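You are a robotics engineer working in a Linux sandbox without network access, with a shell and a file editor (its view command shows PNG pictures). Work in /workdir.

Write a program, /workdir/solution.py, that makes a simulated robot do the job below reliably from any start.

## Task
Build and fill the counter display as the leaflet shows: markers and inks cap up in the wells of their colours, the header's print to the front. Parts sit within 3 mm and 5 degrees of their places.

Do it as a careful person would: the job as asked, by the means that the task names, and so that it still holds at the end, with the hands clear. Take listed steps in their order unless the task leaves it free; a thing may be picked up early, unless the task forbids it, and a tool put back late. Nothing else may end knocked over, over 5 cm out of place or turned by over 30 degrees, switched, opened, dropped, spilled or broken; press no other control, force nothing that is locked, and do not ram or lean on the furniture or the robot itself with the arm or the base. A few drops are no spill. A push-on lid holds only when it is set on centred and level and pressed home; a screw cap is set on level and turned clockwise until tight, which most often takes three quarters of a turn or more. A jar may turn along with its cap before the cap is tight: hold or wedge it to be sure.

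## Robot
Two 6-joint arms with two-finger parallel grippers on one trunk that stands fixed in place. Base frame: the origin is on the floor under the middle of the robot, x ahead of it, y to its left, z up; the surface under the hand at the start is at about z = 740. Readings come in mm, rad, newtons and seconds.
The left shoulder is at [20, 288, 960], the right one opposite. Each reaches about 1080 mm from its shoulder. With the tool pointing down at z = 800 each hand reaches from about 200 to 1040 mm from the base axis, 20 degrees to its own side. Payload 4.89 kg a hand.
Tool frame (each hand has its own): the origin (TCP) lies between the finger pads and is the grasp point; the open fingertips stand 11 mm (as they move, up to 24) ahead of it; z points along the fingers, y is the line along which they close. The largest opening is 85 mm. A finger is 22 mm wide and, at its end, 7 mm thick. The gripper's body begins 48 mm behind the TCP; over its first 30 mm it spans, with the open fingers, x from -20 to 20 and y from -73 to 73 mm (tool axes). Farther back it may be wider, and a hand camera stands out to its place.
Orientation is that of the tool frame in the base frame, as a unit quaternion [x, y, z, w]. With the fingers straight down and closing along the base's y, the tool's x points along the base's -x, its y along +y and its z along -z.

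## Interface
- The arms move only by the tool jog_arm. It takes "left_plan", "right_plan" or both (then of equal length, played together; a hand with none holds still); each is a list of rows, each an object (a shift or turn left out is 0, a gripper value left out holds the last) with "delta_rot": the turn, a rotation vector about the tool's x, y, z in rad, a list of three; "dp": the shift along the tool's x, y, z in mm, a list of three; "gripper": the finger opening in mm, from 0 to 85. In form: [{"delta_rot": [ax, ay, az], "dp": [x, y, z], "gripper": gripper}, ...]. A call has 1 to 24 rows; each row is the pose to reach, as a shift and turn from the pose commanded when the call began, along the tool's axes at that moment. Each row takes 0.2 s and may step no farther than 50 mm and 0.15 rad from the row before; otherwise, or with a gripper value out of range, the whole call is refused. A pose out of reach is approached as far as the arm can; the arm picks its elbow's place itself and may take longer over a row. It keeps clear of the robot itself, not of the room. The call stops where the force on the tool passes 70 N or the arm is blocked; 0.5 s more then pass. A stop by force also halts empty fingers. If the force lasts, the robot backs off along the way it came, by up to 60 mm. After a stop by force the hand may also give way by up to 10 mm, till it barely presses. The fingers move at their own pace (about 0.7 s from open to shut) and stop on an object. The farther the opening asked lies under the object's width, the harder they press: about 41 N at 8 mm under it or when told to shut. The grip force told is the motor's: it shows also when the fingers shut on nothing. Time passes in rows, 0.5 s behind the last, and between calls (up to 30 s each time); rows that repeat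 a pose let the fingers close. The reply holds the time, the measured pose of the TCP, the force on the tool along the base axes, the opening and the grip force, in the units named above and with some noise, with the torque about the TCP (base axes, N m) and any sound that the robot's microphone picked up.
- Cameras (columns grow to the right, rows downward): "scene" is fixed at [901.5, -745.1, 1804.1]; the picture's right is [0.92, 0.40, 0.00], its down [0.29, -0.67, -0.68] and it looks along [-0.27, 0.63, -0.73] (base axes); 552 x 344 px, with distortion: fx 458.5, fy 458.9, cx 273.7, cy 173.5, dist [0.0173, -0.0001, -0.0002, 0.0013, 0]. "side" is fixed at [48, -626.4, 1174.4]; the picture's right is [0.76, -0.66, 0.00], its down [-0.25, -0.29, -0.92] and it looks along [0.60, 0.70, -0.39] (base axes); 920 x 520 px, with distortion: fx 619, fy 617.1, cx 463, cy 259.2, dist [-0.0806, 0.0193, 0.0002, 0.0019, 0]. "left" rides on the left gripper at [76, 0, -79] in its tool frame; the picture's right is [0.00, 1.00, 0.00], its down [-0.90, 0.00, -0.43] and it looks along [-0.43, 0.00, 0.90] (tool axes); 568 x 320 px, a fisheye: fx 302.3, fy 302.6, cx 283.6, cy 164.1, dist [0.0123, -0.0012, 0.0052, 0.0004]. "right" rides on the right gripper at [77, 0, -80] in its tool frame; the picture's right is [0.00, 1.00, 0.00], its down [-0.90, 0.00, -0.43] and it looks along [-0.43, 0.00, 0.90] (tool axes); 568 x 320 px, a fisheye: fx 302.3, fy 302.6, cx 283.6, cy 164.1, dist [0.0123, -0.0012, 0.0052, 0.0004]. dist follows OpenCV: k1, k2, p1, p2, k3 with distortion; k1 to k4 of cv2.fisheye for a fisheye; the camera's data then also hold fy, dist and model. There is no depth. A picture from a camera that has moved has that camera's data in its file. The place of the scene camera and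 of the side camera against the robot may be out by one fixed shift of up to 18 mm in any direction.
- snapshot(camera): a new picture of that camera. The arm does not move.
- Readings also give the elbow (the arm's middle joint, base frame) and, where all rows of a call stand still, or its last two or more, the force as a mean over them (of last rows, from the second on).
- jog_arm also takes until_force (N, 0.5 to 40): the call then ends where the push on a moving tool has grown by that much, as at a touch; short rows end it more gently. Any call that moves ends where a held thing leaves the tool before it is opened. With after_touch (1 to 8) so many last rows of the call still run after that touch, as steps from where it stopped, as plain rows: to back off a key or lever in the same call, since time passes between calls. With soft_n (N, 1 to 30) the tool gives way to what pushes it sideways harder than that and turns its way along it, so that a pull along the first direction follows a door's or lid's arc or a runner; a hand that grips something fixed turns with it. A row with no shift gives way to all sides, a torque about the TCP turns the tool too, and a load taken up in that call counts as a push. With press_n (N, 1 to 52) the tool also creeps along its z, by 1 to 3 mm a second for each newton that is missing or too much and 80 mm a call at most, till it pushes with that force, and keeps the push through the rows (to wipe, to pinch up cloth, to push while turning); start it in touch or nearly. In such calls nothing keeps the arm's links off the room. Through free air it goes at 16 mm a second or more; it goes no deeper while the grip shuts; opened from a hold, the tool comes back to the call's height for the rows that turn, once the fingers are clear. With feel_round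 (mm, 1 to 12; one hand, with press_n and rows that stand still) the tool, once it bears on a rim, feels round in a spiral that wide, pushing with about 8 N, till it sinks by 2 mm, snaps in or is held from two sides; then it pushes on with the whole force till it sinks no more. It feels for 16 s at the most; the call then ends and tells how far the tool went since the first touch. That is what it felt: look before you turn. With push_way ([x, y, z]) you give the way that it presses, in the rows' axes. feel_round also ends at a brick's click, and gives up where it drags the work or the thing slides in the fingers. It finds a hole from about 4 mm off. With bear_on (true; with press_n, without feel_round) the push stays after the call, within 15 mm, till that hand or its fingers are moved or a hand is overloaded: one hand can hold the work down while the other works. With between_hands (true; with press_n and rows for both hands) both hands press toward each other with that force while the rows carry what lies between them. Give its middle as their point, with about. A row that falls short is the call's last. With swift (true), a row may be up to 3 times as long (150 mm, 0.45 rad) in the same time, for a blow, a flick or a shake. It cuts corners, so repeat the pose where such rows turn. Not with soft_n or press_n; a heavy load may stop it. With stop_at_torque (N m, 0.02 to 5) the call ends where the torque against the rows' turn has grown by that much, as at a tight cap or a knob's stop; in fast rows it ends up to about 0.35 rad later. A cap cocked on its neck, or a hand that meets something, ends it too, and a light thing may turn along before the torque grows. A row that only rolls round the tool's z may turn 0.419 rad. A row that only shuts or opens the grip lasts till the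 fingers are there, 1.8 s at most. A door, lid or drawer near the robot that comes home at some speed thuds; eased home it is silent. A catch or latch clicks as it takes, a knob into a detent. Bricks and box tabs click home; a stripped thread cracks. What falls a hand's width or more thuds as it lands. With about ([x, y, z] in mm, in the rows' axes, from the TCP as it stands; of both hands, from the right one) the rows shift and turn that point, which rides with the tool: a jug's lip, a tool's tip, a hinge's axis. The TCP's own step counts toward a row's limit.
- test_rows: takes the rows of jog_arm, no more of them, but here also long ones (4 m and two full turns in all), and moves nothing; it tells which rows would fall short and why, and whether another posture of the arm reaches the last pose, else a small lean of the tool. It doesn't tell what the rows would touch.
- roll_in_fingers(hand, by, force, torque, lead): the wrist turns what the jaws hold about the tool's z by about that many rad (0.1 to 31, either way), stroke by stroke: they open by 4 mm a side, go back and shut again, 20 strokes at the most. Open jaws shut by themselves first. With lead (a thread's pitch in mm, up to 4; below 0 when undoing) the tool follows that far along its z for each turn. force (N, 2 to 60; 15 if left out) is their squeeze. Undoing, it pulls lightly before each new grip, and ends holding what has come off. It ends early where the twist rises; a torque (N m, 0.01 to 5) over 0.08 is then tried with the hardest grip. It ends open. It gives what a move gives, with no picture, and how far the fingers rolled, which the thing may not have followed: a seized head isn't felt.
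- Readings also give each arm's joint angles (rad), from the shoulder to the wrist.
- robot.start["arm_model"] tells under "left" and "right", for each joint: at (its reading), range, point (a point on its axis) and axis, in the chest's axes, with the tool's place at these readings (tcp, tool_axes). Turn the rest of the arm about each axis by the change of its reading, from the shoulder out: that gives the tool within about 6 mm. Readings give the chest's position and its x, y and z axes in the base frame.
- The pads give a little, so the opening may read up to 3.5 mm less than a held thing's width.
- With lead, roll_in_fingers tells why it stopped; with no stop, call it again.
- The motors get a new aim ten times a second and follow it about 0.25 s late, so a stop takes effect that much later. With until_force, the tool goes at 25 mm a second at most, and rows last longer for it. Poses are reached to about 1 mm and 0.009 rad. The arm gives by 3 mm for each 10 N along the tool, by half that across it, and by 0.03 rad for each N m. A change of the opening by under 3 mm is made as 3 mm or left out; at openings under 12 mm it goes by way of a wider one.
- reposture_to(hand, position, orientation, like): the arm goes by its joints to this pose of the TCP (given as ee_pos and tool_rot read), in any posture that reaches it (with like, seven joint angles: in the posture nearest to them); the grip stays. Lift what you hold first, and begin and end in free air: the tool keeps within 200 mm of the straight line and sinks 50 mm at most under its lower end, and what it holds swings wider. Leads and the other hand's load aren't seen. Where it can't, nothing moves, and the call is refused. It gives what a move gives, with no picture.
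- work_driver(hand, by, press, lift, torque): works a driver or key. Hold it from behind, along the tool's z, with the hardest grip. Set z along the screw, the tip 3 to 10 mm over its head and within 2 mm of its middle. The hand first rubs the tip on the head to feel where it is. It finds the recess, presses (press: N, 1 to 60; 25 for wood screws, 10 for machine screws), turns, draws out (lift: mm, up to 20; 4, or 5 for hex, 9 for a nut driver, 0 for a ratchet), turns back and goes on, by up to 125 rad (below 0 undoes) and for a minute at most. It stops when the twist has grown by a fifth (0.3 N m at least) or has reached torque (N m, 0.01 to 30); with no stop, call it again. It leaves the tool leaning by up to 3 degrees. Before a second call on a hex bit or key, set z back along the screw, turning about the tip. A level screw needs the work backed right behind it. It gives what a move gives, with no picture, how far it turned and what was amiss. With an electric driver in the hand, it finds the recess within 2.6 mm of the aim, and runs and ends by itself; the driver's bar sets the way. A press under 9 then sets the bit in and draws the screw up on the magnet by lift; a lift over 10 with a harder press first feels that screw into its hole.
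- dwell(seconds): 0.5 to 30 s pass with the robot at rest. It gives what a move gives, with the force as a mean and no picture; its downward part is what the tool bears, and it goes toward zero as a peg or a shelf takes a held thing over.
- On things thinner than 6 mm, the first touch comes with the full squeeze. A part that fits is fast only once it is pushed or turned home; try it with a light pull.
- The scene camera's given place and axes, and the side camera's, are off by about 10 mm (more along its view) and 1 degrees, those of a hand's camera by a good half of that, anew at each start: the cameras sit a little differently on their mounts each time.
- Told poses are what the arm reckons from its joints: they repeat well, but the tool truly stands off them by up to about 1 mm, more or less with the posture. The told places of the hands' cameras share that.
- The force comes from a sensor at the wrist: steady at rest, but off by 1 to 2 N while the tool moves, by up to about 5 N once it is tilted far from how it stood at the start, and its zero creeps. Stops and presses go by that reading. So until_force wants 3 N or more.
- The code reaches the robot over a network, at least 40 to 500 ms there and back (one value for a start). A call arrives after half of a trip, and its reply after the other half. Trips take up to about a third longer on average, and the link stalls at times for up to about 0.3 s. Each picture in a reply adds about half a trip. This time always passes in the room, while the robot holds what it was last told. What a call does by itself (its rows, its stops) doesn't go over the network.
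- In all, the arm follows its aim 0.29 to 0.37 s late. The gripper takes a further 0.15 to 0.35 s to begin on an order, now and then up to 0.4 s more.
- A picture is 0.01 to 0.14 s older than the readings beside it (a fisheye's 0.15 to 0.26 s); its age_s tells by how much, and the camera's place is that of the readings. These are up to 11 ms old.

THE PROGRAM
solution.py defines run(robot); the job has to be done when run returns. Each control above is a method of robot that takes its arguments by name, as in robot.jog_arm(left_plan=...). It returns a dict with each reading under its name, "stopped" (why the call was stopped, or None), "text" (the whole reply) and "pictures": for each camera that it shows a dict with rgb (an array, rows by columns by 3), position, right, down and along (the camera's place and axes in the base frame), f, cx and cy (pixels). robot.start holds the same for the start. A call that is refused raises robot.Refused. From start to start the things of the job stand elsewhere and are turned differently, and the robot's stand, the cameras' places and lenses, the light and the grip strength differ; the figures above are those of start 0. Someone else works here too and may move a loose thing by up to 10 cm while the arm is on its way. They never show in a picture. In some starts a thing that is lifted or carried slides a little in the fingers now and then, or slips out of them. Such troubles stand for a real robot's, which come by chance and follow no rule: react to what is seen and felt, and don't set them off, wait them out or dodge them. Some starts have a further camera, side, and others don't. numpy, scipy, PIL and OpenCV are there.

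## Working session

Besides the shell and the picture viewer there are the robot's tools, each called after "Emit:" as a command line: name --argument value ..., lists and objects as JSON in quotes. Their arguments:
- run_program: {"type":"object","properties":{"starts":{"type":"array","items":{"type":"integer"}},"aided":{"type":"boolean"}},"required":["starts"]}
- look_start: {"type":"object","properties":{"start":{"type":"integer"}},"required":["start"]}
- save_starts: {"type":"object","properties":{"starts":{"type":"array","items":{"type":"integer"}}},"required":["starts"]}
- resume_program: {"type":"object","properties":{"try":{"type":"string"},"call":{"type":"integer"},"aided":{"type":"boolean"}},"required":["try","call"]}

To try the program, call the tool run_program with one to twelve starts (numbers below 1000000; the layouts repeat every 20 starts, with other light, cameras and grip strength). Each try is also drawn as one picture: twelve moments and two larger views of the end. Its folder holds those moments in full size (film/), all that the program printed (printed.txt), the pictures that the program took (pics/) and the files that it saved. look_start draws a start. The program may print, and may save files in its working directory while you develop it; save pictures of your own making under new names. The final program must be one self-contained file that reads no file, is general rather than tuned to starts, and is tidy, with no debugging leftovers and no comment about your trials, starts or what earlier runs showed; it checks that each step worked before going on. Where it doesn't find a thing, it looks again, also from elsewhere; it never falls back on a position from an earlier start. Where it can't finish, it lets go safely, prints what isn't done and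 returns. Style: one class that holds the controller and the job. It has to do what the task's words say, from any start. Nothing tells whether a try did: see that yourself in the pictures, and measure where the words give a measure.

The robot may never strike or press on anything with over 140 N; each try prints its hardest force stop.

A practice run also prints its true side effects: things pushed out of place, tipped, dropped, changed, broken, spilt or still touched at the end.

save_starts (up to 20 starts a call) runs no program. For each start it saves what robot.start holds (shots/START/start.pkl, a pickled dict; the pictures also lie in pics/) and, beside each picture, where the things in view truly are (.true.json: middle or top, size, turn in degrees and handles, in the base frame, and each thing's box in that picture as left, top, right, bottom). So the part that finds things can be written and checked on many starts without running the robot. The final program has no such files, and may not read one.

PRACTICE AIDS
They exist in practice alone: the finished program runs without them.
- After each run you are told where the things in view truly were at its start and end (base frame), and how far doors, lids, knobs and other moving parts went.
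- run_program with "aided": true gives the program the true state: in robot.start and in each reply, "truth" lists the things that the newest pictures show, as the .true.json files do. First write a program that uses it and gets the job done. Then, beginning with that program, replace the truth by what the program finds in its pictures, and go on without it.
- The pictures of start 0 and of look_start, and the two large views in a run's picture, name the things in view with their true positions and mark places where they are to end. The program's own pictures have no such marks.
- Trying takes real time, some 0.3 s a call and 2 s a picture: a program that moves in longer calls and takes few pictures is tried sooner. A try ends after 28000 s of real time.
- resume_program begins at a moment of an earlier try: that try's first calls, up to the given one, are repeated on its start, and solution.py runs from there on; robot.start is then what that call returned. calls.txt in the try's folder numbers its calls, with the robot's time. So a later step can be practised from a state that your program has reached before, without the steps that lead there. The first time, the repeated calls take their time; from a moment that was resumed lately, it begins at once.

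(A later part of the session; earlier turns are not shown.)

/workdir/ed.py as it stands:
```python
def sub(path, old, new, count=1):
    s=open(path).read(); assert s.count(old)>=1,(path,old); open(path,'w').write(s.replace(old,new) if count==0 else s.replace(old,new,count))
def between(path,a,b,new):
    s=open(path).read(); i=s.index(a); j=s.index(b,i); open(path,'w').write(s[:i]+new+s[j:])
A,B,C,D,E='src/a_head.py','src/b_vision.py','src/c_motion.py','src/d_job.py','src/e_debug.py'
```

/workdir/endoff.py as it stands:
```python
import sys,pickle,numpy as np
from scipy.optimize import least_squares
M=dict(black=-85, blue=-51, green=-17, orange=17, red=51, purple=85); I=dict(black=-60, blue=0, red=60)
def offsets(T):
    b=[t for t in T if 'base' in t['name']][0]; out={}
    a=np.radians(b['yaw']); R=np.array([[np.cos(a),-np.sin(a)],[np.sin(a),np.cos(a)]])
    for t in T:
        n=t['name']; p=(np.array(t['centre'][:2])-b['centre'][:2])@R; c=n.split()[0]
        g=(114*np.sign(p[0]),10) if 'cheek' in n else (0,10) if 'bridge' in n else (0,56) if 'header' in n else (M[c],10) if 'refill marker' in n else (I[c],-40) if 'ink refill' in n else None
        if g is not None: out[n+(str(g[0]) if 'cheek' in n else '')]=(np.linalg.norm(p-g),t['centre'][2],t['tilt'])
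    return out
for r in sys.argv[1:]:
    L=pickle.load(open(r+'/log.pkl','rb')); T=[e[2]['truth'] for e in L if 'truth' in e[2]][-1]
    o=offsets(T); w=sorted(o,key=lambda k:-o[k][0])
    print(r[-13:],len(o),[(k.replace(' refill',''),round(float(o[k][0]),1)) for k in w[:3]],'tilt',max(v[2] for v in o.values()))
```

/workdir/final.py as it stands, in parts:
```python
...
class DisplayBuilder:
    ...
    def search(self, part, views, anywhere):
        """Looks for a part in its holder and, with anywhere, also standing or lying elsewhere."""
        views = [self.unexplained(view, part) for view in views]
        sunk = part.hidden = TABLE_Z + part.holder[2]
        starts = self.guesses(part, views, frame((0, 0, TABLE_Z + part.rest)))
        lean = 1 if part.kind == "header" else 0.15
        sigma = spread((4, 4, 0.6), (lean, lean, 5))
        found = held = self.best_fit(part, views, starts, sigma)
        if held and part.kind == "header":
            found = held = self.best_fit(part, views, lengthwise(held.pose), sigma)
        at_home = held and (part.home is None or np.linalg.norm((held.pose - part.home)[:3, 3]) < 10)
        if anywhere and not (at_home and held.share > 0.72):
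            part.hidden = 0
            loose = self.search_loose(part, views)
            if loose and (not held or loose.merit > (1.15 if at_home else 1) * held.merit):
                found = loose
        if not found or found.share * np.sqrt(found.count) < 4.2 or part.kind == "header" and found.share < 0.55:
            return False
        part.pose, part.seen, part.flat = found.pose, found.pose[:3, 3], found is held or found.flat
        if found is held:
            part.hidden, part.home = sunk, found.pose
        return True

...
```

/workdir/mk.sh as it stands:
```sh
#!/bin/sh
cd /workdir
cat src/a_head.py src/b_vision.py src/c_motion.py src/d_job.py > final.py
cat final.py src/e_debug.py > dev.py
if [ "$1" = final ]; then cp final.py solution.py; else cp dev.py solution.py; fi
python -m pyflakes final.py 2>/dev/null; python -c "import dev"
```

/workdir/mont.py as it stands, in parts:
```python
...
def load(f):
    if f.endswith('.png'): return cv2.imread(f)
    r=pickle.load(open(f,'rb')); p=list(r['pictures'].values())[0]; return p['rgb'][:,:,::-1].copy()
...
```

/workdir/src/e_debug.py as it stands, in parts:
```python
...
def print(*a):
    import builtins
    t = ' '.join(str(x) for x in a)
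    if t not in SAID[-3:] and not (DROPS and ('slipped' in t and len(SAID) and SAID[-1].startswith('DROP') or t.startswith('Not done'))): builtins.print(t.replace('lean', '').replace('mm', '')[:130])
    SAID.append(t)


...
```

Emit:
run_program --starts '[1143,1109,1110,1111,1112,1113,1114,1115,1116,1117,1118,1119]' --aided true

```text
start 1143: the program ran to its end; ended at 1172 s after 627 calls; force stops 0; side effects: none; picture: runs/038_start1143/film.png
truly, at the start (base frame, mm): white display base middle [588.0, -49.0, 752.0], turned -167.0 degrees; teal side cheek middle [670.0, 245.0, 783.0], turned -90.0 degrees; teal side cheek middle [670.0, 155.0, 783.0], turned -90.0 degrees; printed header board middle [718.0, 200.0, 844.0], turned -90.0 degrees; teal marker bridge middle [530.0, 205.0, 759.0], turned -90.0 degrees; black refill marker middle [713.0, -390.0, 811.0], turned -90.0 degrees; blue refill marker middle [658.0, -445.0, 811.0], turned -90.0 degrees; green refill marker middle [658.0, -335.0, 811.0], turned -90.0 degrees; orange refill marker middle [713.0, -445.0, 811.0], turned -90.0 degrees; red refill marker middle [713.0, -335.0, 811.0], turned -90.0 degrees; purple refill marker middle [658.0, -390.0, 811.0], turned -90.0 degrees; black ink refill middle [578.0, -380.0, 777.0], turned -53.0 degrees; blue ink refill middle [506.0, -284.0, 777.0], turned -53.0 degrees; red ink refill middle [542.0, -332.0, 777.0], turned -53.0 degrees; ink bottle tray middle [542.0, -332.0, 746.0], turned -53.0 degrees
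truly, at the end (base frame, mm): white display base middle [588.0, -50.0, 752.0], turned -167.0 degrees; teal side cheek middle [701.0, -34.0, 785.0], turned -77.0 degrees; teal side cheek middle [479.0, -85.0, 785.0], turned -77.0 degrees; printed header board middle [599.0, -103.0, 846.0], turned -167.0 degrees; teal marker bridge middle [590.0, -59.0, 815.0], turned 13.0 degrees; black refill marker middle [672.0, -40.0, 813.0], turned -18.0 degrees; blue refill marker middle [639.0, -48.0, 813.0], turned -18.0 degrees; green refill marker middle [606.0, -57.0, 813.0], turned -18.0 degrees; orange refill marker middle [572.0, -63.0, 813.0], turned -47.0 degrees; red refill marker middle [539.0, -71.0, 813.0], turned -63.0 degrees; purple refill marker middle [506.0, -79.0, 813.0], turned -47.0 degrees; black ink refill middle [638.0, 2.0, 779.0], turned -120.0 degrees; blue ink refill middle [579.0, -11.0, 779.0], turned -132.0 degrees; red ink refill middle [520.0, -24.0, 779.0], turned -126.0 degrees; ink bottle tray middle [542.0, -332.0, 746.0], turned -53.0 degrees
header tries 1 2.0/4.2 1.4/2.2 -1.0/-1.9
The display is built and filled.

start 1109: the program ran to its end; ended at 1006 s after 590 calls; force stops 0; side effects: none; picture: runs/038_start1109/film.png
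truly, at the start (base frame, mm): white display base middle [425.0, 29.0, 752.0], turned 75.0 degrees; teal side cheek middle [520.0, 395.0, 783.0], turned -90.0 degrees; teal side cheek middle [520.0, 305.0, 783.0], turned -90.0 degrees; printed header board middle [568.0, 350.0, 844.0], turned -90.0 degrees; teal marker bridge middle [380.0, 355.0, 759.0], turned -90.0 degrees; black refill marker middle [562.0, -240.0, 811.0], turned -90.0 degrees; blue refill marker middle [507.0, -295.0, 811.0], turned -90.0 degrees; green refill marker middle [507.0, -185.0, 811.0], turned -90.0 degrees; orange refill marker middle [562.0, -295.0, 811.0], turned -90.0 degrees; red refill marker middle [562.0, -185.0, 811.0], turned -90.0 degrees; purple refill marker middle [507.0, -240.0, 811.0], turned -90.0 degrees; black ink refill middle [407.0, -325.0, 777.0], turned -67.0 degrees; blue ink refill middle [361.0, -214.0, 777.0], turned -67.0 degrees; red ink refill middle [384.0, -269.0, 777.0], turned -67.0 degrees; leaflet middle [767.0, -38.0, 873.0], turned -92.0 degrees; ink bottle tray middle [384.0, -269.0, 746.0], turned -67.0 degrees
truly, at the end (base frame, mm): white display base middle [425.0, 29.0, 752.0], turned 75.0 degrees; teal side cheek middle [445.0, 142.0, 785.0], turned 165.0 degrees; teal side cheek middle [386.0, -79.0, 785.0], turned 165.0 degrees; printed header board middle [372.0, 43.0, 846.0], turned 75.0 degrees; teal marker bridge middle [416.0, 31.0, 815.0], turned 75.0 degrees; black refill marker middle [394.0, -52.0, 813.0], turned -105.0 degrees; blue refill marker middle [403.0, -19.0, 813.0], turned 15.0 degrees; green refill marker middle [410.0, 15.0, 813.0], turned -67.0 degrees; orange refill marker middle [420.0, 47.0, 813.0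], turned -20.0 degrees; red refill marker middle [427.0, 80.0, 813.0], turned -46.0 degrees; purple refill marker middle [438.0, 113.0, 813.0], turned -22.0 degrees; black ink refill middle [449.0, -40.0, 779.0], turned 123.0 degrees; blue ink refill middle [464.0, 18.0, 779.0], turned 86.0 degrees; red ink refill middle [480.0, 77.0, 779.0], turned 92.0 degrees; ink bottle tray middle [384.0, -269.0, 746.0], turned -67.0 degrees
bridge tries 1 slid4
blue ink tries 1 slid5 slid9
header tries 1 -0.6/-1.2
The display is built and filled.

start 1110: the program ran to its end; ended at 1037 s after 611 calls; force stops 0; side effects: none; picture: runs/038_start1110/film.png
truly, at the start (base frame, mm): white display base middle [500.0, 26.0, 752.0], turned -23.0 degrees; teal side cheek middle [570.0, 345.0, 783.0], turned -90.0 degrees; teal side cheek middle [570.0, 255.0, 783.0], turned -90.0 degrees; printed header board middle [618.0, 300.0, 844.0], turned -90.0 degrees; teal marker bridge middle [430.0, 305.0, 759.0], turned -90.0 degrees; black refill marker middle [612.0, -290.0, 811.0], turned -90.0 degrees; blue refill marker middle [557.0, -345.0, 811.0], turned -90.0 degrees; green refill marker middle [557.0, -235.0, 811.0], turned -90.0 degrees; orange refill marker middle [612.0, -345.0, 811.0], turned -90.0 degrees; red refill marker middle [612.0, -235.0, 811.0], turned -90.0 degrees; purple refill marker middle [557.0, -290.0, 811.0], turned -90.0 degrees; black ink refill middle [443.0, -357.0, 777.0], turned -97.0 degrees; blue ink refill middle [458.0, -238.0, 777.0], turned -97.0 degrees; red ink refill middle [451.0, -297.0, 777.0], turned -97.0 degrees; ink bottle tray middle [451.0, -297.0, 746.0], turned -97.0 degrees; leaflet middle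 [802.0, -91.0, 873.0], turned -94.0 degrees
truly, at the end (base frame, mm): white display base middle [500.0, 26.0, 752.0], turned -23.0 degrees; teal side cheek middle [609.0, -9.0, 785.0], turned -113.0 degrees; teal side cheek middle [399.0, 80.0, 785.0], turned -113.0 degrees; printed header board middle [521.0, 77.0, 846.0], turned -23.0 degrees; teal marker bridge middle [503.0, 36.0, 815.0], turned 157.0 degrees; black refill marker middle [425.0, 68.0, 813.0], turned -9.0 degrees; blue refill marker middle [456.0, 55.0, 813.0], turned -53.0 degrees; green refill marker middle [487.0, 42.0, 813.0], turned -144.0 degrees; orange refill marker middle [519.0, 29.0, 813.0], turned -98.0 degrees; red refill marker middle [550.0, 14.0, 813.0], turned -99.0 degrees; purple refill marker middle [581.0, 2.0, 813.0], turned -98.0 degrees; black ink refill middle [429.0, 13.0, 779.0], turned -26.0 degrees; blue ink refill middle [484.0, -10.0, 779.0], turned -21.0 degrees; red ink refill middle [539.0, -34.0, 779.0], turned -32.0 degrees; ink bottle tray middle [451.0, -297.0, 746.0], turned -97.0 degrees
first cheek tries 1 push3
header tries 1 1.5/2.3 -0.7/-0.8
The display is built and filled.

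start 1111: the program ran to its end; ended at 886 s after 633 calls; force stops 0; side effects: none; picture: runs/038_start1111/film.png
truly, at the start (base frame, mm): white display base middle [589.0, 18.0, 752.0], turned -86.0 degrees; teal side cheek middle [620.0, 345.0, 783.0], turned -90.0 degrees; teal side cheek middle [620.0, 255.0, 783.0], turned -90.0 degrees; printed header board middle [668.0, 300.0, 844.0], turned -90.0 degrees; teal marker bridge middle [480.0, 305.0, 759.0], turned -90.0 degrees; black refill marker middle [663.0, -290.0, 811.0], turned -90.0 degrees; blue refill marker middle [608.0, -345.0, 811.0], turned -90.0 degrees; green refill marker middle [608.0, -235.0, 811.0], turned -90.0 degrees; orange refill marker middle [663.0, -345.0, 811.0], turned -90.0 degrees; red refill marker middle [663.0, -235.0, 811.0], turned -90.0 degrees; purple refill marker middle [608.0, -290.0, 811.0], turned -90.0 degrees; black ink refill middle [481.0, -310.0, 777.0], turned -80.0 degrees; blue ink refill middle [461.0, -192.0, 777.0], turned -80.0 degrees; red ink refill middle [471.0, -251.0, 777.0], turned -80.0 degrees; leaflet middle [851.0, 57.0, 873.0], turned -78.0 degrees; ink bottle tray middle [471.0, -251.0, 746.0], turned -80.0 degrees
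truly, at the end (base frame, mm): white display base middle [589.0, 17.0, 752.0], turned -86.0 degrees; teal side cheek middle [592.0, 132.0, 785.0], turned -176.0 degrees; teal side cheek middle [606.0, -96.0, 785.0], turned -176.0 degrees; printed header board middle [644.0, 21.0, 846.0], turned -86.0 degrees; teal marker bridge middle [599.0, 18.0, 815.0], turned 94.0 degrees; black refill marker middle [593.0, 103.0, 813.0], turned -4.0 degrees; blue refill marker middle [595.0, 70.0, 813.0], turned 26.0 degrees; green refill marker middle [598.0, 36.0, 813.0], turned -57.0 degrees; orange refill marker middle [600.0, 0.0, 813.0], turned -27.0 degrees; red refill marker middle [603.0, -32.0, 813.0], turned -18.0 degrees; purple refill marker middle [605.0, -67.0, 813.0], turned -11.0 degrees; black ink refill middle [546.0, 76.0, 779.0], turned -94.0 degrees; blue ink refill middle [549.0, 15.0, 779.0], turned -81.0 degrees; red ink refill middle [554.0, -45.0, 779.0], turned -78.0 degrees; ink bottle tray middle [471.0, -251.0, 746.0], turned -80.0 degrees
bridge tries 2
black ink tries 1 slid4 slid5
header tries 1 2.2/3.1 -0.4/-0.9
The display is built and filled.

start 1112: the program ran to its end; ended at 873 s after 643 calls; force stops 0; side effects: none; picture: runs/038_start1112/film.png
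truly, at the start (base frame, mm): white display base middle [483.0, 57.0, 752.0], turned -48.0 degrees; teal side cheek middle [570.0, 395.0, 783.0], turned -90.0 degrees; teal side cheek middle [570.0, 305.0, 783.0], turned -90.0 degrees; printed header board middle [618.0, 350.0, 844.0], turned -90.0 degrees; teal marker bridge middle [430.0, 355.0, 759.0], turned -90.0 degrees; black refill marker middle [612.0, -240.0, 811.0], turned -90.0 degrees; blue refill marker middle [557.0, -295.0, 811.0], turned -90.0 degrees; green refill marker middle [557.0, -185.0, 811.0], turned -90.0 degrees; orange refill marker middle [612.0, -295.0, 811.0], turned -90.0 degrees; red refill marker middle [612.0, -185.0, 811.0], turned -90.0 degrees; purple refill marker middle [557.0, -240.0, 811.0], turned -90.0 degrees; black ink refill middle [445.0, -274.0, 777.0], turned -97.0 degrees; blue ink refill middle [460.0, -155.0, 777.0], turned -97.0 degrees; red ink refill middle [453.0, -214.0, 777.0], turned -97.0 degrees; ink bottle tray middle [453.0, -214.0, 746.0], turned -97.0 degrees; leaflet middle [795.0, 29.0, 873.0], turned -88.0 degrees
truly, at the end (base frame, mm): white display base middle [483.0, 57.0, 752.0], turned -48.0 degrees; teal side cheek middle [415.0, 149.0, 785.0], turned -138.0 degrees; teal side cheek middle [566.0, -22.0, 785.0], turned -139.0 degrees; printed header board middle [524.0, 94.0, 846.0], turned -48.0 degrees; teal marker bridge middle [490.0, 63.0, 815.0], turned 132.0 degrees; black refill marker middle [433.0, 127.0, 813.0], turned -94.0 degrees; blue refill marker middle [456.0, 100.0, 813.0], turned -68.0 degrees; green refill marker middle [478.0, 77.0, 813.0], turned -169.0 degrees; orange refill marker middle [502.0, 50.0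, 813.0], turned 19.0 degrees; red refill marker middle [524.0, 25.0, 813.0], turned -139.0 degrees; purple refill marker middle [546.0, 1.0, 813.0], turned -124.0 degrees; black ink refill middle [413.0, 75.0, 779.0], turned -58.0 degrees; blue ink refill middle [453.0, 31.0, 779.0], turned -96.0 degrees; red ink refill middle [492.0, -15.0, 779.0], turned -65.0 degrees; ink bottle tray middle [453.0, -214.0, 746.0], turned -97.0 degrees
orange marker: it does not show in its place
header tries 1 slid5 slid4 -1.5/-2.9 -0.7/-0.8
The display is built and filled.

start 1113: the program ran to its end; ended at 1381 s after 858 calls; force stops 0; side effects: none; picture: runs/038_start1113/film.png
truly, at the start (base frame, mm): white display base middle [528.0, -33.0, 752.0], turned -5.0 degrees; teal side cheek middle [620.0, 395.0, 783.0], turned -90.0 degrees; teal side cheek middle [620.0, 305.0, 783.0], turned -90.0 degrees; printed header board middle [668.0, 350.0, 844.0], turned -90.0 degrees; teal marker bridge middle [480.0, 355.0, 759.0], turned -90.0 degrees; black refill marker middle [662.0, -240.0, 811.0], turned -90.0 degrees; blue refill marker middle [607.0, -295.0, 811.0], turned -90.0 degrees; green refill marker middle [607.0, -185.0, 811.0], turned -90.0 degrees; orange refill marker middle [662.0, -295.0, 811.0], turned -90.0 degrees; red refill marker middle [662.0, -185.0, 811.0], turned -90.0 degrees; purple refill marker middle [607.0, -240.0, 811.0], turned -90.0 degrees; black ink refill middle [527.0, -328.0, 777.0], turned -75.0 degrees; blue ink refill middle [495.0, -212.0, 777.0], turned -75.0 degrees; red ink refill middle [511.0, -270.0, 777.0], turned -75.0 degrees; leaflet middle [806.0, 136.0, 873.0], turned -87.0 degrees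; ink bottle tray middle [511.0, -270.0, 746.0], turned -75.0 degrees
truly, at the end (base frame, mm): white display base middle [528.0, -33.0, 752.0], turned -5.0 degrees; teal side cheek middle [643.0, -34.0, 785.0], turned 85.0 degrees; teal side cheek middle [416.0, -13.0, 785.0], turned -95.0 degrees; printed header board middle [533.0, 22.0, 846.0], turned -5.0 degrees; teal marker bridge middle [530.0, -24.0, 815.0], turned 175.0 degrees; black refill marker middle [445.0, -16.0, 813.0], turned -95.0 degrees; blue refill marker middle [477.0, -19.0, 813.0], turned -36.0 degrees; green refill marker middle [512.0, -20.0, 813.0], turned -125.0 degrees; orange refill marker middle [546.0, -25.0, 813.0], turned -50.0 degrees; red refill marker middle [579.0, -27.0, 813.0], turned -110.0 degrees; purple refill marker middle [615.0, -30.0, 813.0], turned -111.0 degrees; black ink refill middle [465.0, -68.0, 779.0], turned 40.0 degrees; blue ink refill middle [525.0, -73.0, 779.0], turned 0.0 degrees; red ink refill middle [585.0, -79.0, 779.0], turned 31.0 degrees; ink bottle tray middle [511.0, -270.0, 746.0], turned -75.0 degrees
second cheek: it slipped out of the fingers
second cheek: the fingers did not close on it
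second cheek tries 3 layout layout standup slid3 slid4
header tries 1 1.7/3.2 -0.5/-0.8
The display is built and filled.

start 1114: the program ran to its end; ended at 1149 s after 705 calls; force stops 0; side effects: none; picture: runs/038_start1114/film.png
truly, at the start (base frame, mm): white display base middle [555.0, -39.0, 752.0], turned 126.0 degrees; teal side cheek middle [570.0, 295.0, 783.0], turned -90.0 degrees; teal side cheek middle [570.0, 205.0, 783.0], turned -90.0 degrees; printed header board middle [618.0, 250.0, 844.0], turned -90.0 degrees; teal marker bridge middle [430.0, 255.0, 759.0], turned -90.0 degrees; black refill marker middle [612.0, -340.0, 811.0], turned -90.0 degrees; blue refill marker middle [557.0, -395.0, 811.0], turned -90.0 degrees; green refill marker middle [557.0, -285.0, 811.0], turned -90.0 degrees; orange refill marker middle [612.0, -395.0, 811.0], turned -90.0 degrees; red refill marker middle [612.0, -285.0, 811.0], turned -90.0 degrees; purple refill marker middle [557.0, -340.0, 811.0], turned -90.0 degrees; black ink refill middle [364.0, -385.0, 777.0], turned -91.0 degrees; blue ink refill middle [366.0, -265.0, 777.0], turned -91.0 degrees; red ink refill middle [365.0, -325.0, 777.0], turned -91.0 degrees; leaflet middle [855.0, -61.0, 873.0], turned -94.0 degrees; ink bottle tray middle [365.0, -325.0, 746.0], turned -91.0 degrees
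truly, at the end (base frame, mm): white display base middle [555.0, -40.0, 752.0], turned 126.0 degrees; teal side cheek middle [615.0, -137.0, 785.0], turned -144.0 degrees; teal side cheek middle [480.0, 46.0, 785.0], turned -144.0 degrees; printed header board middle [512.0, -72.0, 846.0], turned 126.0 degrees; teal marker bridge middle [547.0, -45.0, 815.0], turned -54.0 degrees; black refill marker middle [598.0, -113.0, 813.0], turned -23.0 degrees; blue refill marker middle [578.0, -86.0, 813.0], turned -84.0 degrees; green refill marker middle [558.0, -58.0, 813.0], turned -84.0 degrees; orange refill marker middle [537.0, -31.0, 813.0], turned -114.0 degrees; red refill marker middle [517.0, -4.0, 813.0], turned -128.0 degrees; purple refill marker middle [496.0, 23.0, 813.0], turned -129.0 degrees; black ink refill middle [623.0, -65.0, 779.0], turned 171.0 degrees; blue ink refill middle [588.0, -16.0, 779.0], turned 135.0 degrees; red ink refill middle [552.0, 33.0, 779.0], turned 161.0 degrees; ink bottle tray middle [365.0, -325.0, 746.0], turned -91.0 degrees
header tries 1 -2.1/-3.0 1.6/2.6 -2.1/-3.0 -2.0/-3.0 2.3/3.4 1.9/2.6 -0.6/-2.4
The display is built and filled.

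start 1115: the program ran to its end; ended at 888 s after 595 calls; force stops 0; side effects: none; picture: runs/038_start1115/film.png
truly, at the start (base frame, mm): white display base middle [500.0, 47.0, 752.0], turned 45.0 degrees; teal side cheek middle [570.0, 395.0, 783.0], turned -90.0 degrees; teal side cheek middle [570.0, 305.0, 783.0], turned -90.0 degrees; printed header board middle [618.0, 350.0, 844.0], turned -90.0 degrees; teal marker bridge middle [430.0, 355.0, 759.0], turned -90.0 degrees; black refill marker middle [612.0, -240.0, 811.0], turned -90.0 degrees; blue refill marker middle [557.0, -295.0, 811.0], turned -90.0 degrees; green refill marker middle [557.0, -185.0, 811.0], turned -90.0 degrees; orange refill marker middle [612.0, -295.0, 811.0], turned -90.0 degrees; red refill marker middle [612.0, -185.0, 811.0], turned -90.0 degrees; purple refill marker middle [557.0, -240.0, 811.0], turned -90.0 degrees; black ink refill middle [386.0, -315.0, 777.0], turned -112.0 degrees; blue ink refill middle [431.0, -204.0, 777.0], turned -112.0 degrees; red ink refill middle [408.0, -260.0, 777.0], turned -112.0 degrees; ink bottle tray middle [408.0, -260.0, 746.0], turned -112.0 degrees; leaflet middle [804.0, 68.0, 873.0], turned -102.0 degrees
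truly, at the end (base frame, mm): white display base middle [500.0, 47.0, 752.0], turned 45.0 degrees; teal side cheek middle [573.0, 135.0, 785.0], turned -45.0 degrees; teal side cheek middle [413.0, -28.0, 785.0], turned -45.0 degrees; printed header board middle [460.0, 85.0, 846.0], turned 46.0 degrees; teal marker bridge middle [493.0, 54.0, 815.0], turned -135.0 degrees; black refill marker middle [433.0, -6.0, 813.0], turned -105.0 degrees; blue refill marker middle [456.0, 17.0, 813.0], turned -14.0 degrees; green refill marker middle [480.0, 42.0, 813.0], turned -104.0 degrees; orange refill marker middle [504.0, 67.0, 813.0], turned -60.0 degrees; red refill marker middle [527.0, 90.0, 813.0], turned -74.0 degrees; purple refill marker middle [552.0, 113.0, 813.0], turned -60.0 degrees; black ink refill middle [486.0, -24.0, 779.0], turned 29.0 degrees; blue ink refill middle [527.0, 19.0, 779.0], turned -2.0 degrees; red ink refill middle [569.0, 61.0, 779.0], turned 16.0 degrees; ink bottle tray middle [408.0, -260.0, 746.0], turned -112.0 degrees
header tries 1 -0.4/-0.8
The display is built and filled.

start 1116: the program ran to its end; ended at 887 s after 620 calls; force stops 0; side effects: none; picture: runs/038_start1116/film.png
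truly, at the start (base frame, mm): white display base middle [544.0, 8.0, 752.0], turned 75.0 degrees; teal side cheek middle [520.0, 345.0, 783.0], turned -90.0 degrees; teal side cheek middle [520.0, 255.0, 783.0], turned -90.0 degrees; printed header board middle [568.0, 300.0, 844.0], turned -90.0 degrees; teal marker bridge middle [380.0, 305.0, 759.0], turned -90.0 degrees; black refill marker middle [562.0, -290.0, 811.0], turned -90.0 degrees; blue refill marker middle [507.0, -345.0, 811.0], turned -90.0 degrees; green refill marker middle [507.0, -235.0, 811.0], turned -90.0 degrees; orange refill marker middle [562.0, -345.0, 811.0], turned -90.0 degrees; red refill marker middle [562.0, -235.0, 811.0], turned -90.0 degrees; purple refill marker middle [507.0, -290.0, 811.0], turned -90.0 degrees; black ink refill middle [356.0, -344.0, 777.0], turned -120.0 degrees; blue ink refill middle [416.0, -240.0, 777.0], turned -120.0 degrees; red ink refill middle [386.0, -292.0, 777.0], turned -120.0 degrees; leaflet middle [779.0, -42.0, 873.0], turned -94.0 degrees; ink bottle tray middle [386.0, -292.0, 746.0], turned -120.0 degrees
truly, at the end (base frame, mm): white display base middle [544.0, 8.0, 752.0], turned 75.0 degrees; teal side cheek middle [563.0, 120.0, 785.0], turned -15.0 degrees; teal side cheek middle [506.0, -100.0, 785.0], turned 165.0 degrees; printed header board middle [491.0, 22.0, 846.0], turned 75.0 degrees; teal marker bridge middle [534.0, 9.0, 815.0], turned 75.0 degrees; black refill marker middle [512.0, -72.0, 813.0], turned -15.0 degrees; blue refill marker middle [521.0, -40.0, 813.0], turned 15.0 degrees; green refill marker middle [530.0, -8.0, 813.0], turned -75.0 degrees; orange refill marker middle [537.0, 26.0, 813.0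], turned -30.0 degrees; red refill marker middle [546.0, 59.0, 813.0], turned -30.0 degrees; purple refill marker middle [555.0, 91.0, 813.0], turned -29.0 degrees; black ink refill middle [568.0, -61.0, 779.0], turned 120.0 degrees; blue ink refill middle [583.0, -2.0, 779.0], turned 30.0 degrees; red ink refill middle [597.0, 56.0, 779.0], turned 45.0 degrees; ink bottle tray middle [386.0, -292.0, 746.0], turned -120.0 degrees
bridge tries 1 push2
header tries 1 1.8/3.9 -0.9/-1.2
The display is built and filled.

start 1117: the program ran to its end; ended at 952 s after 629 calls; force stops 0; side effects: none; picture: runs/038_start1117/film.png
truly, at the start (base frame, mm): white display base middle [572.0, 41.0, 752.0], turned 115.0 degrees; teal side cheek middle [570.0, 395.0, 783.0], turned -90.0 degrees; teal side cheek middle [570.0, 305.0, 783.0], turned -90.0 degrees; printed header board middle [618.0, 350.0, 844.0], turned -90.0 degrees; teal marker bridge middle [430.0, 355.0, 759.0], turned -90.0 degrees; black refill marker middle [613.0, -240.0, 811.0], turned -90.0 degrees; blue refill marker middle [558.0, -295.0, 811.0], turned -90.0 degrees; green refill marker middle [558.0, -185.0, 811.0], turned -90.0 degrees; orange refill marker middle [613.0, -295.0, 811.0], turned -90.0 degrees; red refill marker middle [613.0, -185.0, 811.0], turned -90.0 degrees; purple refill marker middle [558.0, -240.0, 811.0], turned -90.0 degrees; black ink refill middle [448.0, -309.0, 777.0], turned -88.0 degrees; blue ink refill middle [444.0, -189.0, 777.0], turned -88.0 degrees; red ink refill middle [446.0, -249.0, 777.0], turned -88.0 degrees; ink bottle tray middle [446.0, -249.0, 746.0], turned -88.0 degrees; leaflet middle [829.0, -33.0, 873.0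], turned -94.0 degrees
truly, at the end (base frame, mm): white display base middle [572.0, 41.0, 752.0], turned 115.0 degrees; teal side cheek middle [515.0, 140.0, 785.0], turned -155.0 degrees; teal side cheek middle [612.0, -67.0, 785.0], turned -155.0 degrees; printed header board middle [523.0, 18.0, 846.0], turned 115.0 degrees; teal marker bridge middle [563.0, 37.0, 815.0], turned 115.0 degrees; black refill marker middle [598.0, -41.0, 813.0], turned -110.0 degrees; blue refill marker middle [585.0, -10.0, 813.0], turned 55.0 degrees; green refill marker middle [570.0, 20.0, 813.0], turned -34.0 degrees; orange refill marker middle [557.0, 51.0, 813.0], turned 10.0 degrees; red refill marker middle [541.0, 82.0, 813.0], turned -5.0 degrees; purple refill marker middle [528.0, 113.0, 813.0], turned 10.0 degrees; black ink refill middle [634.0, 4.0, 779.0], turned 126.0 degrees; blue ink refill middle [608.0, 58.0, 779.0], turned 107.0 degrees; red ink refill middle [583.0, 113.0, 779.0], turned 106.0 degrees; ink bottle tray middle [446.0, -249.0, 746.0], turned -88.0 degrees
header tries 1 -2.3/-3.2 -1.4/-1.9 -0.9/-1.8
The display is built and filled.

start 1118: the program ran to its end; ended at 878 s after 619 calls; force stops 0; side effects: none; picture: runs/038_start1118/film.png
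truly, at the start (base frame, mm): white display base middle [452.0, 64.0, 752.0], turned -18.0 degrees; teal side cheek middle [470.0, 395.0, 783.0], turned -90.0 degrees; teal side cheek middle [470.0, 305.0, 783.0], turned -90.0 degrees; printed header board middle [518.0, 350.0, 844.0], turned -90.0 degrees; teal marker bridge middle [330.0, 355.0, 759.0], turned -90.0 degrees; black refill marker middle [512.0, -240.0, 811.0], turned -90.0 degrees; blue refill marker middle [457.0, -295.0, 811.0], turned -90.0 degrees; green refill marker middle [457.0, -185.0, 811.0], turned -90.0 degrees; orange refill marker middle [512.0, -295.0, 811.0], turned -90.0 degrees; red refill marker middle [512.0, -185.0, 811.0], turned -90.0 degrees; purple refill marker middle [457.0, -240.0, 811.0], turned -90.0 degrees; black ink refill middle [375.0, -221.0, 777.0], turned -64.0 degrees; blue ink refill middle [322.0, -113.0, 777.0], turned -64.0 degrees; red ink refill middle [348.0, -167.0, 777.0], turned -64.0 degrees; leaflet middle [732.0, -7.0, 873.0], turned -92.0 degrees; ink bottle tray middle [348.0, -167.0, 746.0], turned -64.0 degrees
truly, at the end (base frame, mm): white display base middle [453.0, 64.0, 752.0], turned -18.0 degrees; teal side cheek middle [564.0, 39.0, 785.0], turned -108.0 degrees; teal side cheek middle [347.0, 108.0, 785.0], turned -108.0 degrees; printed header board middle [469.0, 116.0, 846.0], turned -18.0 degrees; teal marker bridge middle [456.0, 73.0, 815.0], turned 163.0 degrees; black refill marker middle [375.0, 98.0, 813.0], turned -93.0 degrees; blue refill marker middle [408.0, 89.0, 813.0], turned -47.0 degrees; green refill marker middle [439.0, 79.0, 813.0], turned -138.0 degrees; orange refill marker middle [472.0, 67.0, 813.0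], turned -92.0 degrees; red refill marker middle [504.0, 58.0, 813.0], turned -107.0 degrees; purple refill marker middle [536.0, 47.0, 813.0], turned -93.0 degrees; black ink refill middle [384.0, 44.0, 779.0], turned -21.0 degrees; blue ink refill middle [441.0, 26.0, 779.0], turned -15.0 degrees; red ink refill middle [498.0, 8.0, 779.0], turned -9.0 degrees; ink bottle tray middle [348.0, -167.0, 746.0], turned -64.0 degrees
bridge tries 1 push2
header tries 1 2.0/2.8 -0.8/-1.6
The display is built and filled.

start 1119: the program ran to its end; ended at 1901 s after 1112 calls; force stops 0; side effects: none; picture: runs/038_start1119/film.png
truly, at the start (base frame, mm): white display base middle [378.0, -47.0, 752.0], turned 52.0 degrees; teal side cheek middle [470.0, 295.0, 783.0], turned -90.0 degrees; teal side cheek middle [470.0, 205.0, 783.0], turned -90.0 degrees; printed header board middle [518.0, 250.0, 844.0], turned -90.0 degrees; teal marker bridge middle [330.0, 255.0, 759.0], turned -90.0 degrees; black refill marker middle [513.0, -340.0, 811.0], turned -90.0 degrees; blue refill marker middle [458.0, -395.0, 811.0], turned -90.0 degrees; green refill marker middle [458.0, -285.0, 811.0], turned -90.0 degrees; orange refill marker middle [513.0, -395.0, 811.0], turned -90.0 degrees; red refill marker middle [513.0, -285.0, 811.0], turned -90.0 degrees; purple refill marker middle [458.0, -340.0, 811.0], turned -90.0 degrees; black ink refill middle [337.0, -429.0, 777.0], turned -104.0 degrees; blue ink refill middle [366.0, -313.0, 777.0], turned -104.0 degrees; red ink refill middle [352.0, -371.0, 777.0], turned -104.0 degrees; leaflet middle [704.0, -114.0, 873.0], turned -75.0 degrees; ink bottle tray middle [352.0, -371.0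, 746.0], turned -104.0 degrees
truly, at the end (base frame, mm): white display base middle [378.0, -47.0, 752.0], turned 52.0 degrees; teal side cheek middle [301.0, -131.0, 785.0], turned 142.0 degrees; teal side cheek middle [441.0, 49.0, 785.0], turned -38.0 degrees; printed header board middle [267.0, 63.0, 756.0], turned 90.0 degrees; teal marker bridge middle [371.0, -42.0, 815.0], turned -128.0 degrees; black refill marker middle [317.0, -108.0, 813.0], turned -6.0 degrees; blue refill marker middle [339.0, -82.0, 813.0], turned -7.0 degrees; green refill marker middle [359.0, -55.0, 813.0], turned -95.0 degrees; orange refill marker middle [380.0, -28.0, 813.0], turned -39.0 degrees; red refill marker middle [401.0, -1.0, 813.0], turned -52.0 degrees; purple refill marker middle [422.0, 25.0, 813.0], turned -40.0 degrees; black ink refill middle [374.0, -119.0, 779.0], turned 115.0 degrees; blue ink refill middle [410.0, -72.0, 779.0], turned 54.0 degrees; red ink refill middle [447.0, -25.0, 779.0], turned 93.0 degrees; ink bottle tray middle [352.0, -371.0, 746.0], turned -104.0 degrees
first cheek tries 1 slid7 slid6
header: it slipped out of the fingers
header: there is no room to take hold of it
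header: the header is not to be seen
Stopped: the header could not be put in
Not done: header
```

```bash
cd /workdir; python endoff.py runs/038_* | cut -c1-120; sed -n '/INSTALL header/,$p' runs/038_start1119/trace.txt | grep -v " base " | cut -c1-140 | head -50; ls runs/038_start1119/film
```

```text
038_start1109 13 [('red marker', 1.8), ('black marker', 1.6), ('blue marker', 1.6)] tilt 1
038_start1110 13 [('red marker', 1.5), ('green marker', 1.3), ('teal marker bridge', 1.2)] tilt 0
038_start1111 13 [('black ink', 2.2), ('blue marker', 1.5), ('green marker', 1.4)] tilt 1
038_start1112 13 [('blue marker', 1.6), ('red ink', 1.6), ('purple marker', 1.4)] tilt 1
038_start1113 13 [('green marker', 1.6), ('purple marker', 1.5), ('teal marker bridge', 1.5)] tilt 0
038_start1114 13 [('printed header board', 2.5), ('black marker', 2.0), ('green marker', 2.0)] tilt 1
038_start1115 13 [('red marker', 2.0), ('red ink', 1.7), ('printed header board', 1.6)] tilt 0
038_start1116 13 [('green marker', 2.2), ('purple marker', 2.2), ('orange marker', 2.0)] tilt 1
038_start1117 13 [('printed header board', 1.9), ('orange marker', 1.7), ('green marker', 1.4)] tilt 1
038_start1118 13 [('printed header board', 1.8), ('black marker', 1.8), ('orange marker', 1.3)] tilt 1
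038_start1119 13 [('printed header board', 100.9), ('teal marker bridge', 1.5), ('black ink', 1.4)] tilt 95
038_start1143 13 [('printed header board', 2.2), ('orange marker', 1.8), ('red marker', 1.6)] tilt 1
[561 799s] INSTALL header
[576 818s]    search header 40 0.91 564 err [1.  0.9 0.2] tilt 1.0/1
[576 818s]    search header 13 0.91 584 err [1.2 0.7 0.3] tilt 1.2/1
[580 818s]   grasp left [518. 251. 926.  90.  -0.  -1.] 34 part [521. 251. 744.] [-0.02 -0.    1.  ] flat True
[585 829s]    follow header 1 0.98 169 err [1.2 0.6 0.3] tilt 1.1/1
[589 837s]    follow header 1 1.0 243 err [1.3 0.6 0.2] tilt 0.9/1
[591 840s]    follow header 1 1.0 213 err [0.9 0.6 0.2] tilt 0.9/1
[593 843s]   push [-0.8 -0.1  0.1]
[595 846s]    measure_grip header 1 0.94 133 err [ 2.  -0.2  0. ] tilt 0.5/0
[595 846s]    slide 0.3 [  0.7  -2.3 182.8] y -1.49
[599 852s] CLEAR
[613 866s]    search_loose header 10 0.42 127 err [-56.6 -16.7  91.5] tilt 2.6/95
[617 874s]    search_loose header 22 0.48 195 err [-55.5   1.5  72.8] tilt 27.1/95
[617 874s]    search_loose header 1 0.49 196 err [-55.7   0.3  72.4] tilt 27.1/95
[617 874s]    search_loose header 1 0.49 197 err [-55.7   0.3  72.3] tilt 27.1/95
[735 1139s]    search_loose header 40 0.65 60 err [ 14.8 513.5  76.3] tilt 32.9/95
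[735 1139s]    search_loose header 1 0.62 57 err [ 11.7 512.6  76.8] tilt 33.1/95
[735 1139s]    search_loose header 1 0.64 59 err [ 11.1 512.   77.3] tilt 33.1/95
[737 1154s] REARRANGE header err [ 11.1 512.   77.3] tilt 33.1/95
[737 1154s]   plan_stand_up left None
[737 1154s]   plan_stand_up right None
[737 1154s]   plan_lay_out left None 0
[737 1154s]   plan_lay_out right None 0
[737 1154s] CLEAR
[783 1224s]    search header 32 0.5 28 err [  5.9 468.   87.9] tilt 0.8/95
[783 1224s]    search header 13 0.53 31 err [  6.  467.3  87.9] tilt 0.8/95
[898 1481s] CLEAR
[946 1555s]    search header 32 0.44 28 err [ 26.  472.6  87.9] tilt 0.8/95
[946 1555s]    search header 13 0.54 30 err [  4.3 468.2  87.9] tilt 0.8/95
[946 1555s]    search_loose header 40 0.63 59 err [ 15.2 513.6  76.4] tilt 33.0/95
[946 1555s]    search_loose header 1 0.62 57 err [  9.9 512.3  77. ] tilt 33.2/95
[946 1555s]    search_loose header 1 0.63 57 err [  8.8 511.7  77.4] tilt 33.2/95
[948 1571s] REARRANGE header err [  8.8 511.7  77.4] tilt 33.2/95
[948 1571s]   plan_stand_up left None
[948 1571s]   plan_stand_up right None
[948 1571s]   plan_lay_out left None 0
[948 1571s]   plan_lay_out right None 0
[948 1571s] CLEAR
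[996 1644s]    search header 38 0.43 27 err [ 29.6 470.1  88. ] tilt 0.3/95
[996 1644s]    search header 13 0.5 28 err [  4.6 465.2  88.1] tilt 0.8/95
[1039 1750s]    search_loose header 40 0.48 101 err [ -0.9 -12.2  75.1] tilt 33.5/95
[1039 1750s]    search_loose header 1 0.5 105 err [ -0.4 -11.4  75.6] tilt 33.8/95
[1039 1750s]    search_loose header 1 0.49 103 err [ -0.4 -11.2  75.6] tilt 33.8/95
[1111 1896s] CLEAR
00_0s.png
01_49s.png
02_95s.png
03_180s.png
04_284s.png
05_442s.png
06_645s.png
07_795s.png
08_979s.png
09_1289s.png
10_1610s.png
11_1901s.png
```

View /workdir/runs/038_start1119/film.png

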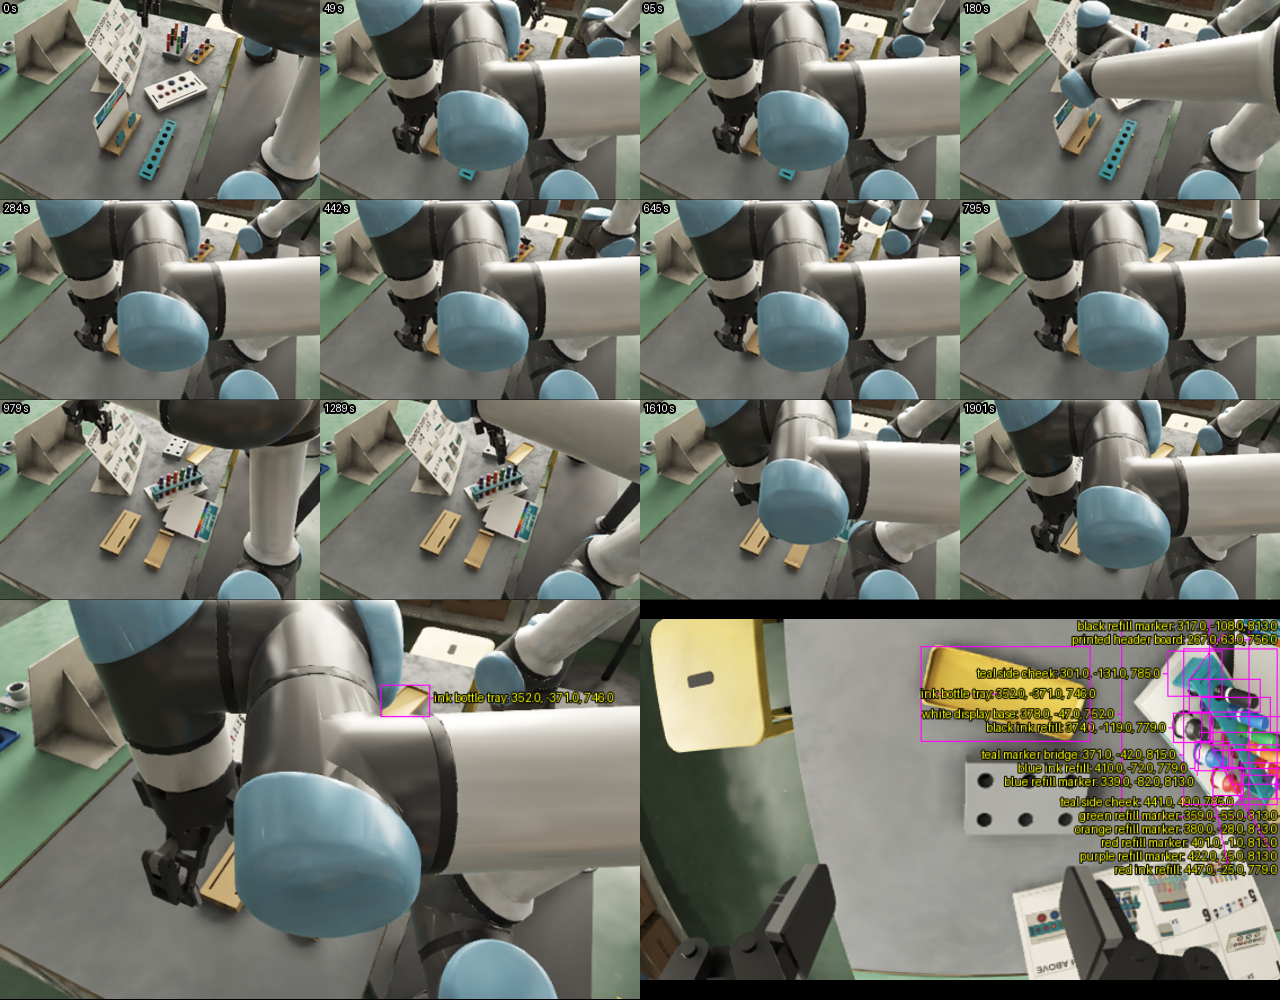

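```bash
cd /workdir && n=0; for r in runs/*/; do f=$r/printed.txt; [ -f $f ] || continue; grep -q DROP $f && continue; if grep -q "display is built\|Not done" $f; then n=$((n+1)); fi; grep -H "slipped" $f | sed 's/printed.txt//; s/runs.//'; done; echo $n; python - <<'E'
import pickle,numpy as np
np.set_printoptions(suppress=True,precision=1)
L=pickle.load(open('runs/038_start1119/log.pkl','rb'))
for i in range(591,601):
    n,kw,r=L[i]
    if 'left_ee_pos' in r: print(i,n,len(kw.get('left_plan',[])),r['time_s'],r['left_ee_pos'],r['left_opening'],r['left_finger_force'],r['left_contact_force'],[ (t['centre'],t['tilt']) for t in r.get('truth',[]) if 'header' in t['name']], r.get('sound'))
print(r.keys())
E
```

```text
009_start16//:first cheek: it slipped out of the fingers
014_start103//:purple marker: it slipped out of the fingers
014_start115//:bridge: it slipped out of the fingers
018_start1004//:red ink: it slipped out of the fingers
024_start1029//:header: it slipped out of the fingers
024_start1030//:red ink: it slipped out of the fingers
030_start1071//:first cheek: it slipped out of the fingers
030_start1074//:bridge: it slipped out of the fingers
032_start2003//:black ink: it slipped out of the fingers
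038_start1113//:second cheek: it slipped out of the fingers
038_start1119//:header: it slipped out of the fingers
162
591 jog_arm 1 842.3 [520.5, 250.9, 926.8] 4.0 25.3 [-1.5, 0.2, 0.9] [([520.0, 250.0, 844.0], 0)] None
592 jog_arm 1 843.3 [520.6, 250.9, 926.8] 4.0 25.5 [-1.7, -0.3, 1.4] [([521.0, 250.0, 844.0], 0)] None
593 jog_arm 9 845.9 [520.8, 251.0, 966.8] 4.0 25.4 [-0.3, -0.1, -0.4] [([521.0, 251.0, 884.0], 0)] None
597 jog_arm 6 848.6 [521.4, 251.0, 1098.5] 4.0 25.2 [-0.6, -0.4, -1.0] [([522.0, 250.0, 1016.0], 0)] None
598 jog_arm 21 852.3 [421.5, 107.5, 1099.0] 0.0 21.8 [-0.4, -0.2, 0.7] [([262.0, 67.0, 796.0], 113)] None
599 jog_arm 1 853.7 [421.3, 107.3, 1099.1] 16.0 0.0 [-0.7, -0.1, 0.5] [([267.0, 63.0, 756.0], 95)] None
600 jog_arm 1 854.6 [421.3, 107.3, 1099.1] 16.0 0.1 [-0.6, 0.1, 1.0] [([267.0, 63.0, 756.0], 95)] None
dict_keys(['stopped', 'time_s', 'left_ee_pos', 'left_tool_rot', 'left_contact_force', 'left_mean force', 'left_moment', 'left_opening', 'left_finger_force', 'left_joint angles', 'left_elbow', 'right_ee_pos', 'right_tool_rot', 'right_contact_force', 'right_mean force', 'right_moment', 'right_opening', 'right_finger_force', 'right_joint angles', 'right_elbow', "left joints allow a turn about the tool's z of", 'chest position', 'chest axes', 'truth', 'pictures'])
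```

```bash
cd /workdir && cat > x3.py <<'E'
from ed import *
sub(B,'''        if not found or found.share * np.sqrt(found.count) < 4.2 or part.kind == "header" and found.share < 0.55:
            return False
''','''        if not found or found.share * np.sqrt(found.count) < 4.2:
            return False
        if part.kind == "header" and (found.share < 0.55 or found.count < 120):
            return False
''')
E
python x3.py && ./mk.sh; sed -n '/INSTALL orange/,/DONE orange/p' runs/038_start1112/trace.txt | cut -c1-120 | tail -22; grep -h "search header 13" runs/038_*/trace.txt | awk '{printf "%s/%s ", $6,$7}'; echo; grep -h "confirm header [1N]" runs/038_*/trace.txt | awk '{print $6"/"$7}' | sort -n | head -8 | tr '\n' ' '; cat runs/024_start1029/printed.txt
```

```text
[333 437s]    measure_grip orange marker 11 0.95 123 err [ 1.1  0.  -1.9] tilt 0.3/0
[333 437s]    slide 1.1 [ -0.4   0.8 117.1] y 0.69
[338 443s]    base right 0.99 347 [483.2  56.5 739.8] -48.6
[338 443s]    measure_grip orange marker 1 0.94 137 err [ 1.1  0.7 -2.1] tilt 0.2/0
[338 443s]    measure_grip orange marker 11 0.95 138 err [ 1.1  0.7 -2.1] tilt 0.2/0
[338 443s]    slide 1.6 [  0.5  -0.4 117.6] y -0.77
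[343 452s]    base right 1.0 431 [483.3  56.8 739.4] -48.6
[343 452s]    measure_grip orange marker 1 0.85 130 err [ 0.3  1.2 -1.7] tilt 0.1/0
[343 452s]    measure_grip orange marker 11 0.84 127 err [ 0.3  1.3 -1.8] tilt 0.1/0
[343 452s]    slide 1.6 [ -0.2  -0.5 117.7] y -0.9
[347 467s]   touch [0.9 0.2 6.2] [-0.1, -0.1, 0.4] 
[352 471s]    confirm orange marker NONE 0.86 210 False err [ 0.1  0.7 -0.2] tilt 0.0/0
[352 471s]    base right 1.0 891 [483.3  56.7 739.3] -48.6
[352 471s]    confirm orange marker NONE 0.85 208 False err [ 0.1  0.5 -0.4] tilt 0.0/0
[352 471s] CLEAR
[369 497s]    confirm orange marker 1 0.78 182 err [0.2 0.6 1.3] tilt 0.1/0
[369 497s]    confirm orange marker 2 0.59 142 err [-0.9  1.4  6.8] tilt 1.3/0
[369 497s]    base right 1.0 963 [483.7  57.  739.3] -48.6
[369 497s]    base left 0.77 218 [482.   57.1 740.1] -48.8
[369 497s]    confirm orange marker 1 0.83 192 err [0.7 0.4 0.2] tilt 0.3/0
[369 497s]    confirm orange marker 2 0.68 162 err [-0.3  1.   5.6] tilt 1.5/0
[369 497s] DONE orange marker 1 [ 0.3 -0.   0.5] [ 0.228 -0.057]
0.77/614 0.85/544 0.75/679 0.74/632 0.79/516 0.8/499 0.85/728 0.76/596 0.86/562 0.87/517 0.71/536 0.78/530 0.87/710 0.92/572 0.82/777 0.93/572 0.89/754 0.85/533 0.9/584 0.93/627 0.86/470 0.91/584 0.53/31 0.54/30 0.5/28 0.86/267 0.84/503 
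0.66/83 0.67/263 0.67/83 0.68/84 0.68/86 0.69/268 0.69/85 0.69/86 first cheek tries 1 push3
black marker tries 1 slid4 slid5
header: it slipped out of the fingers
header: the fingers did not close on it
header: the fingers did not close on it
header: it is not where it was
header: it is not where it was
header: it is not where it was
header: the fingers did not close on it
header: it is not where it was
header: it is not where it was
Stopped: the header could not be put in
Not done: header
```

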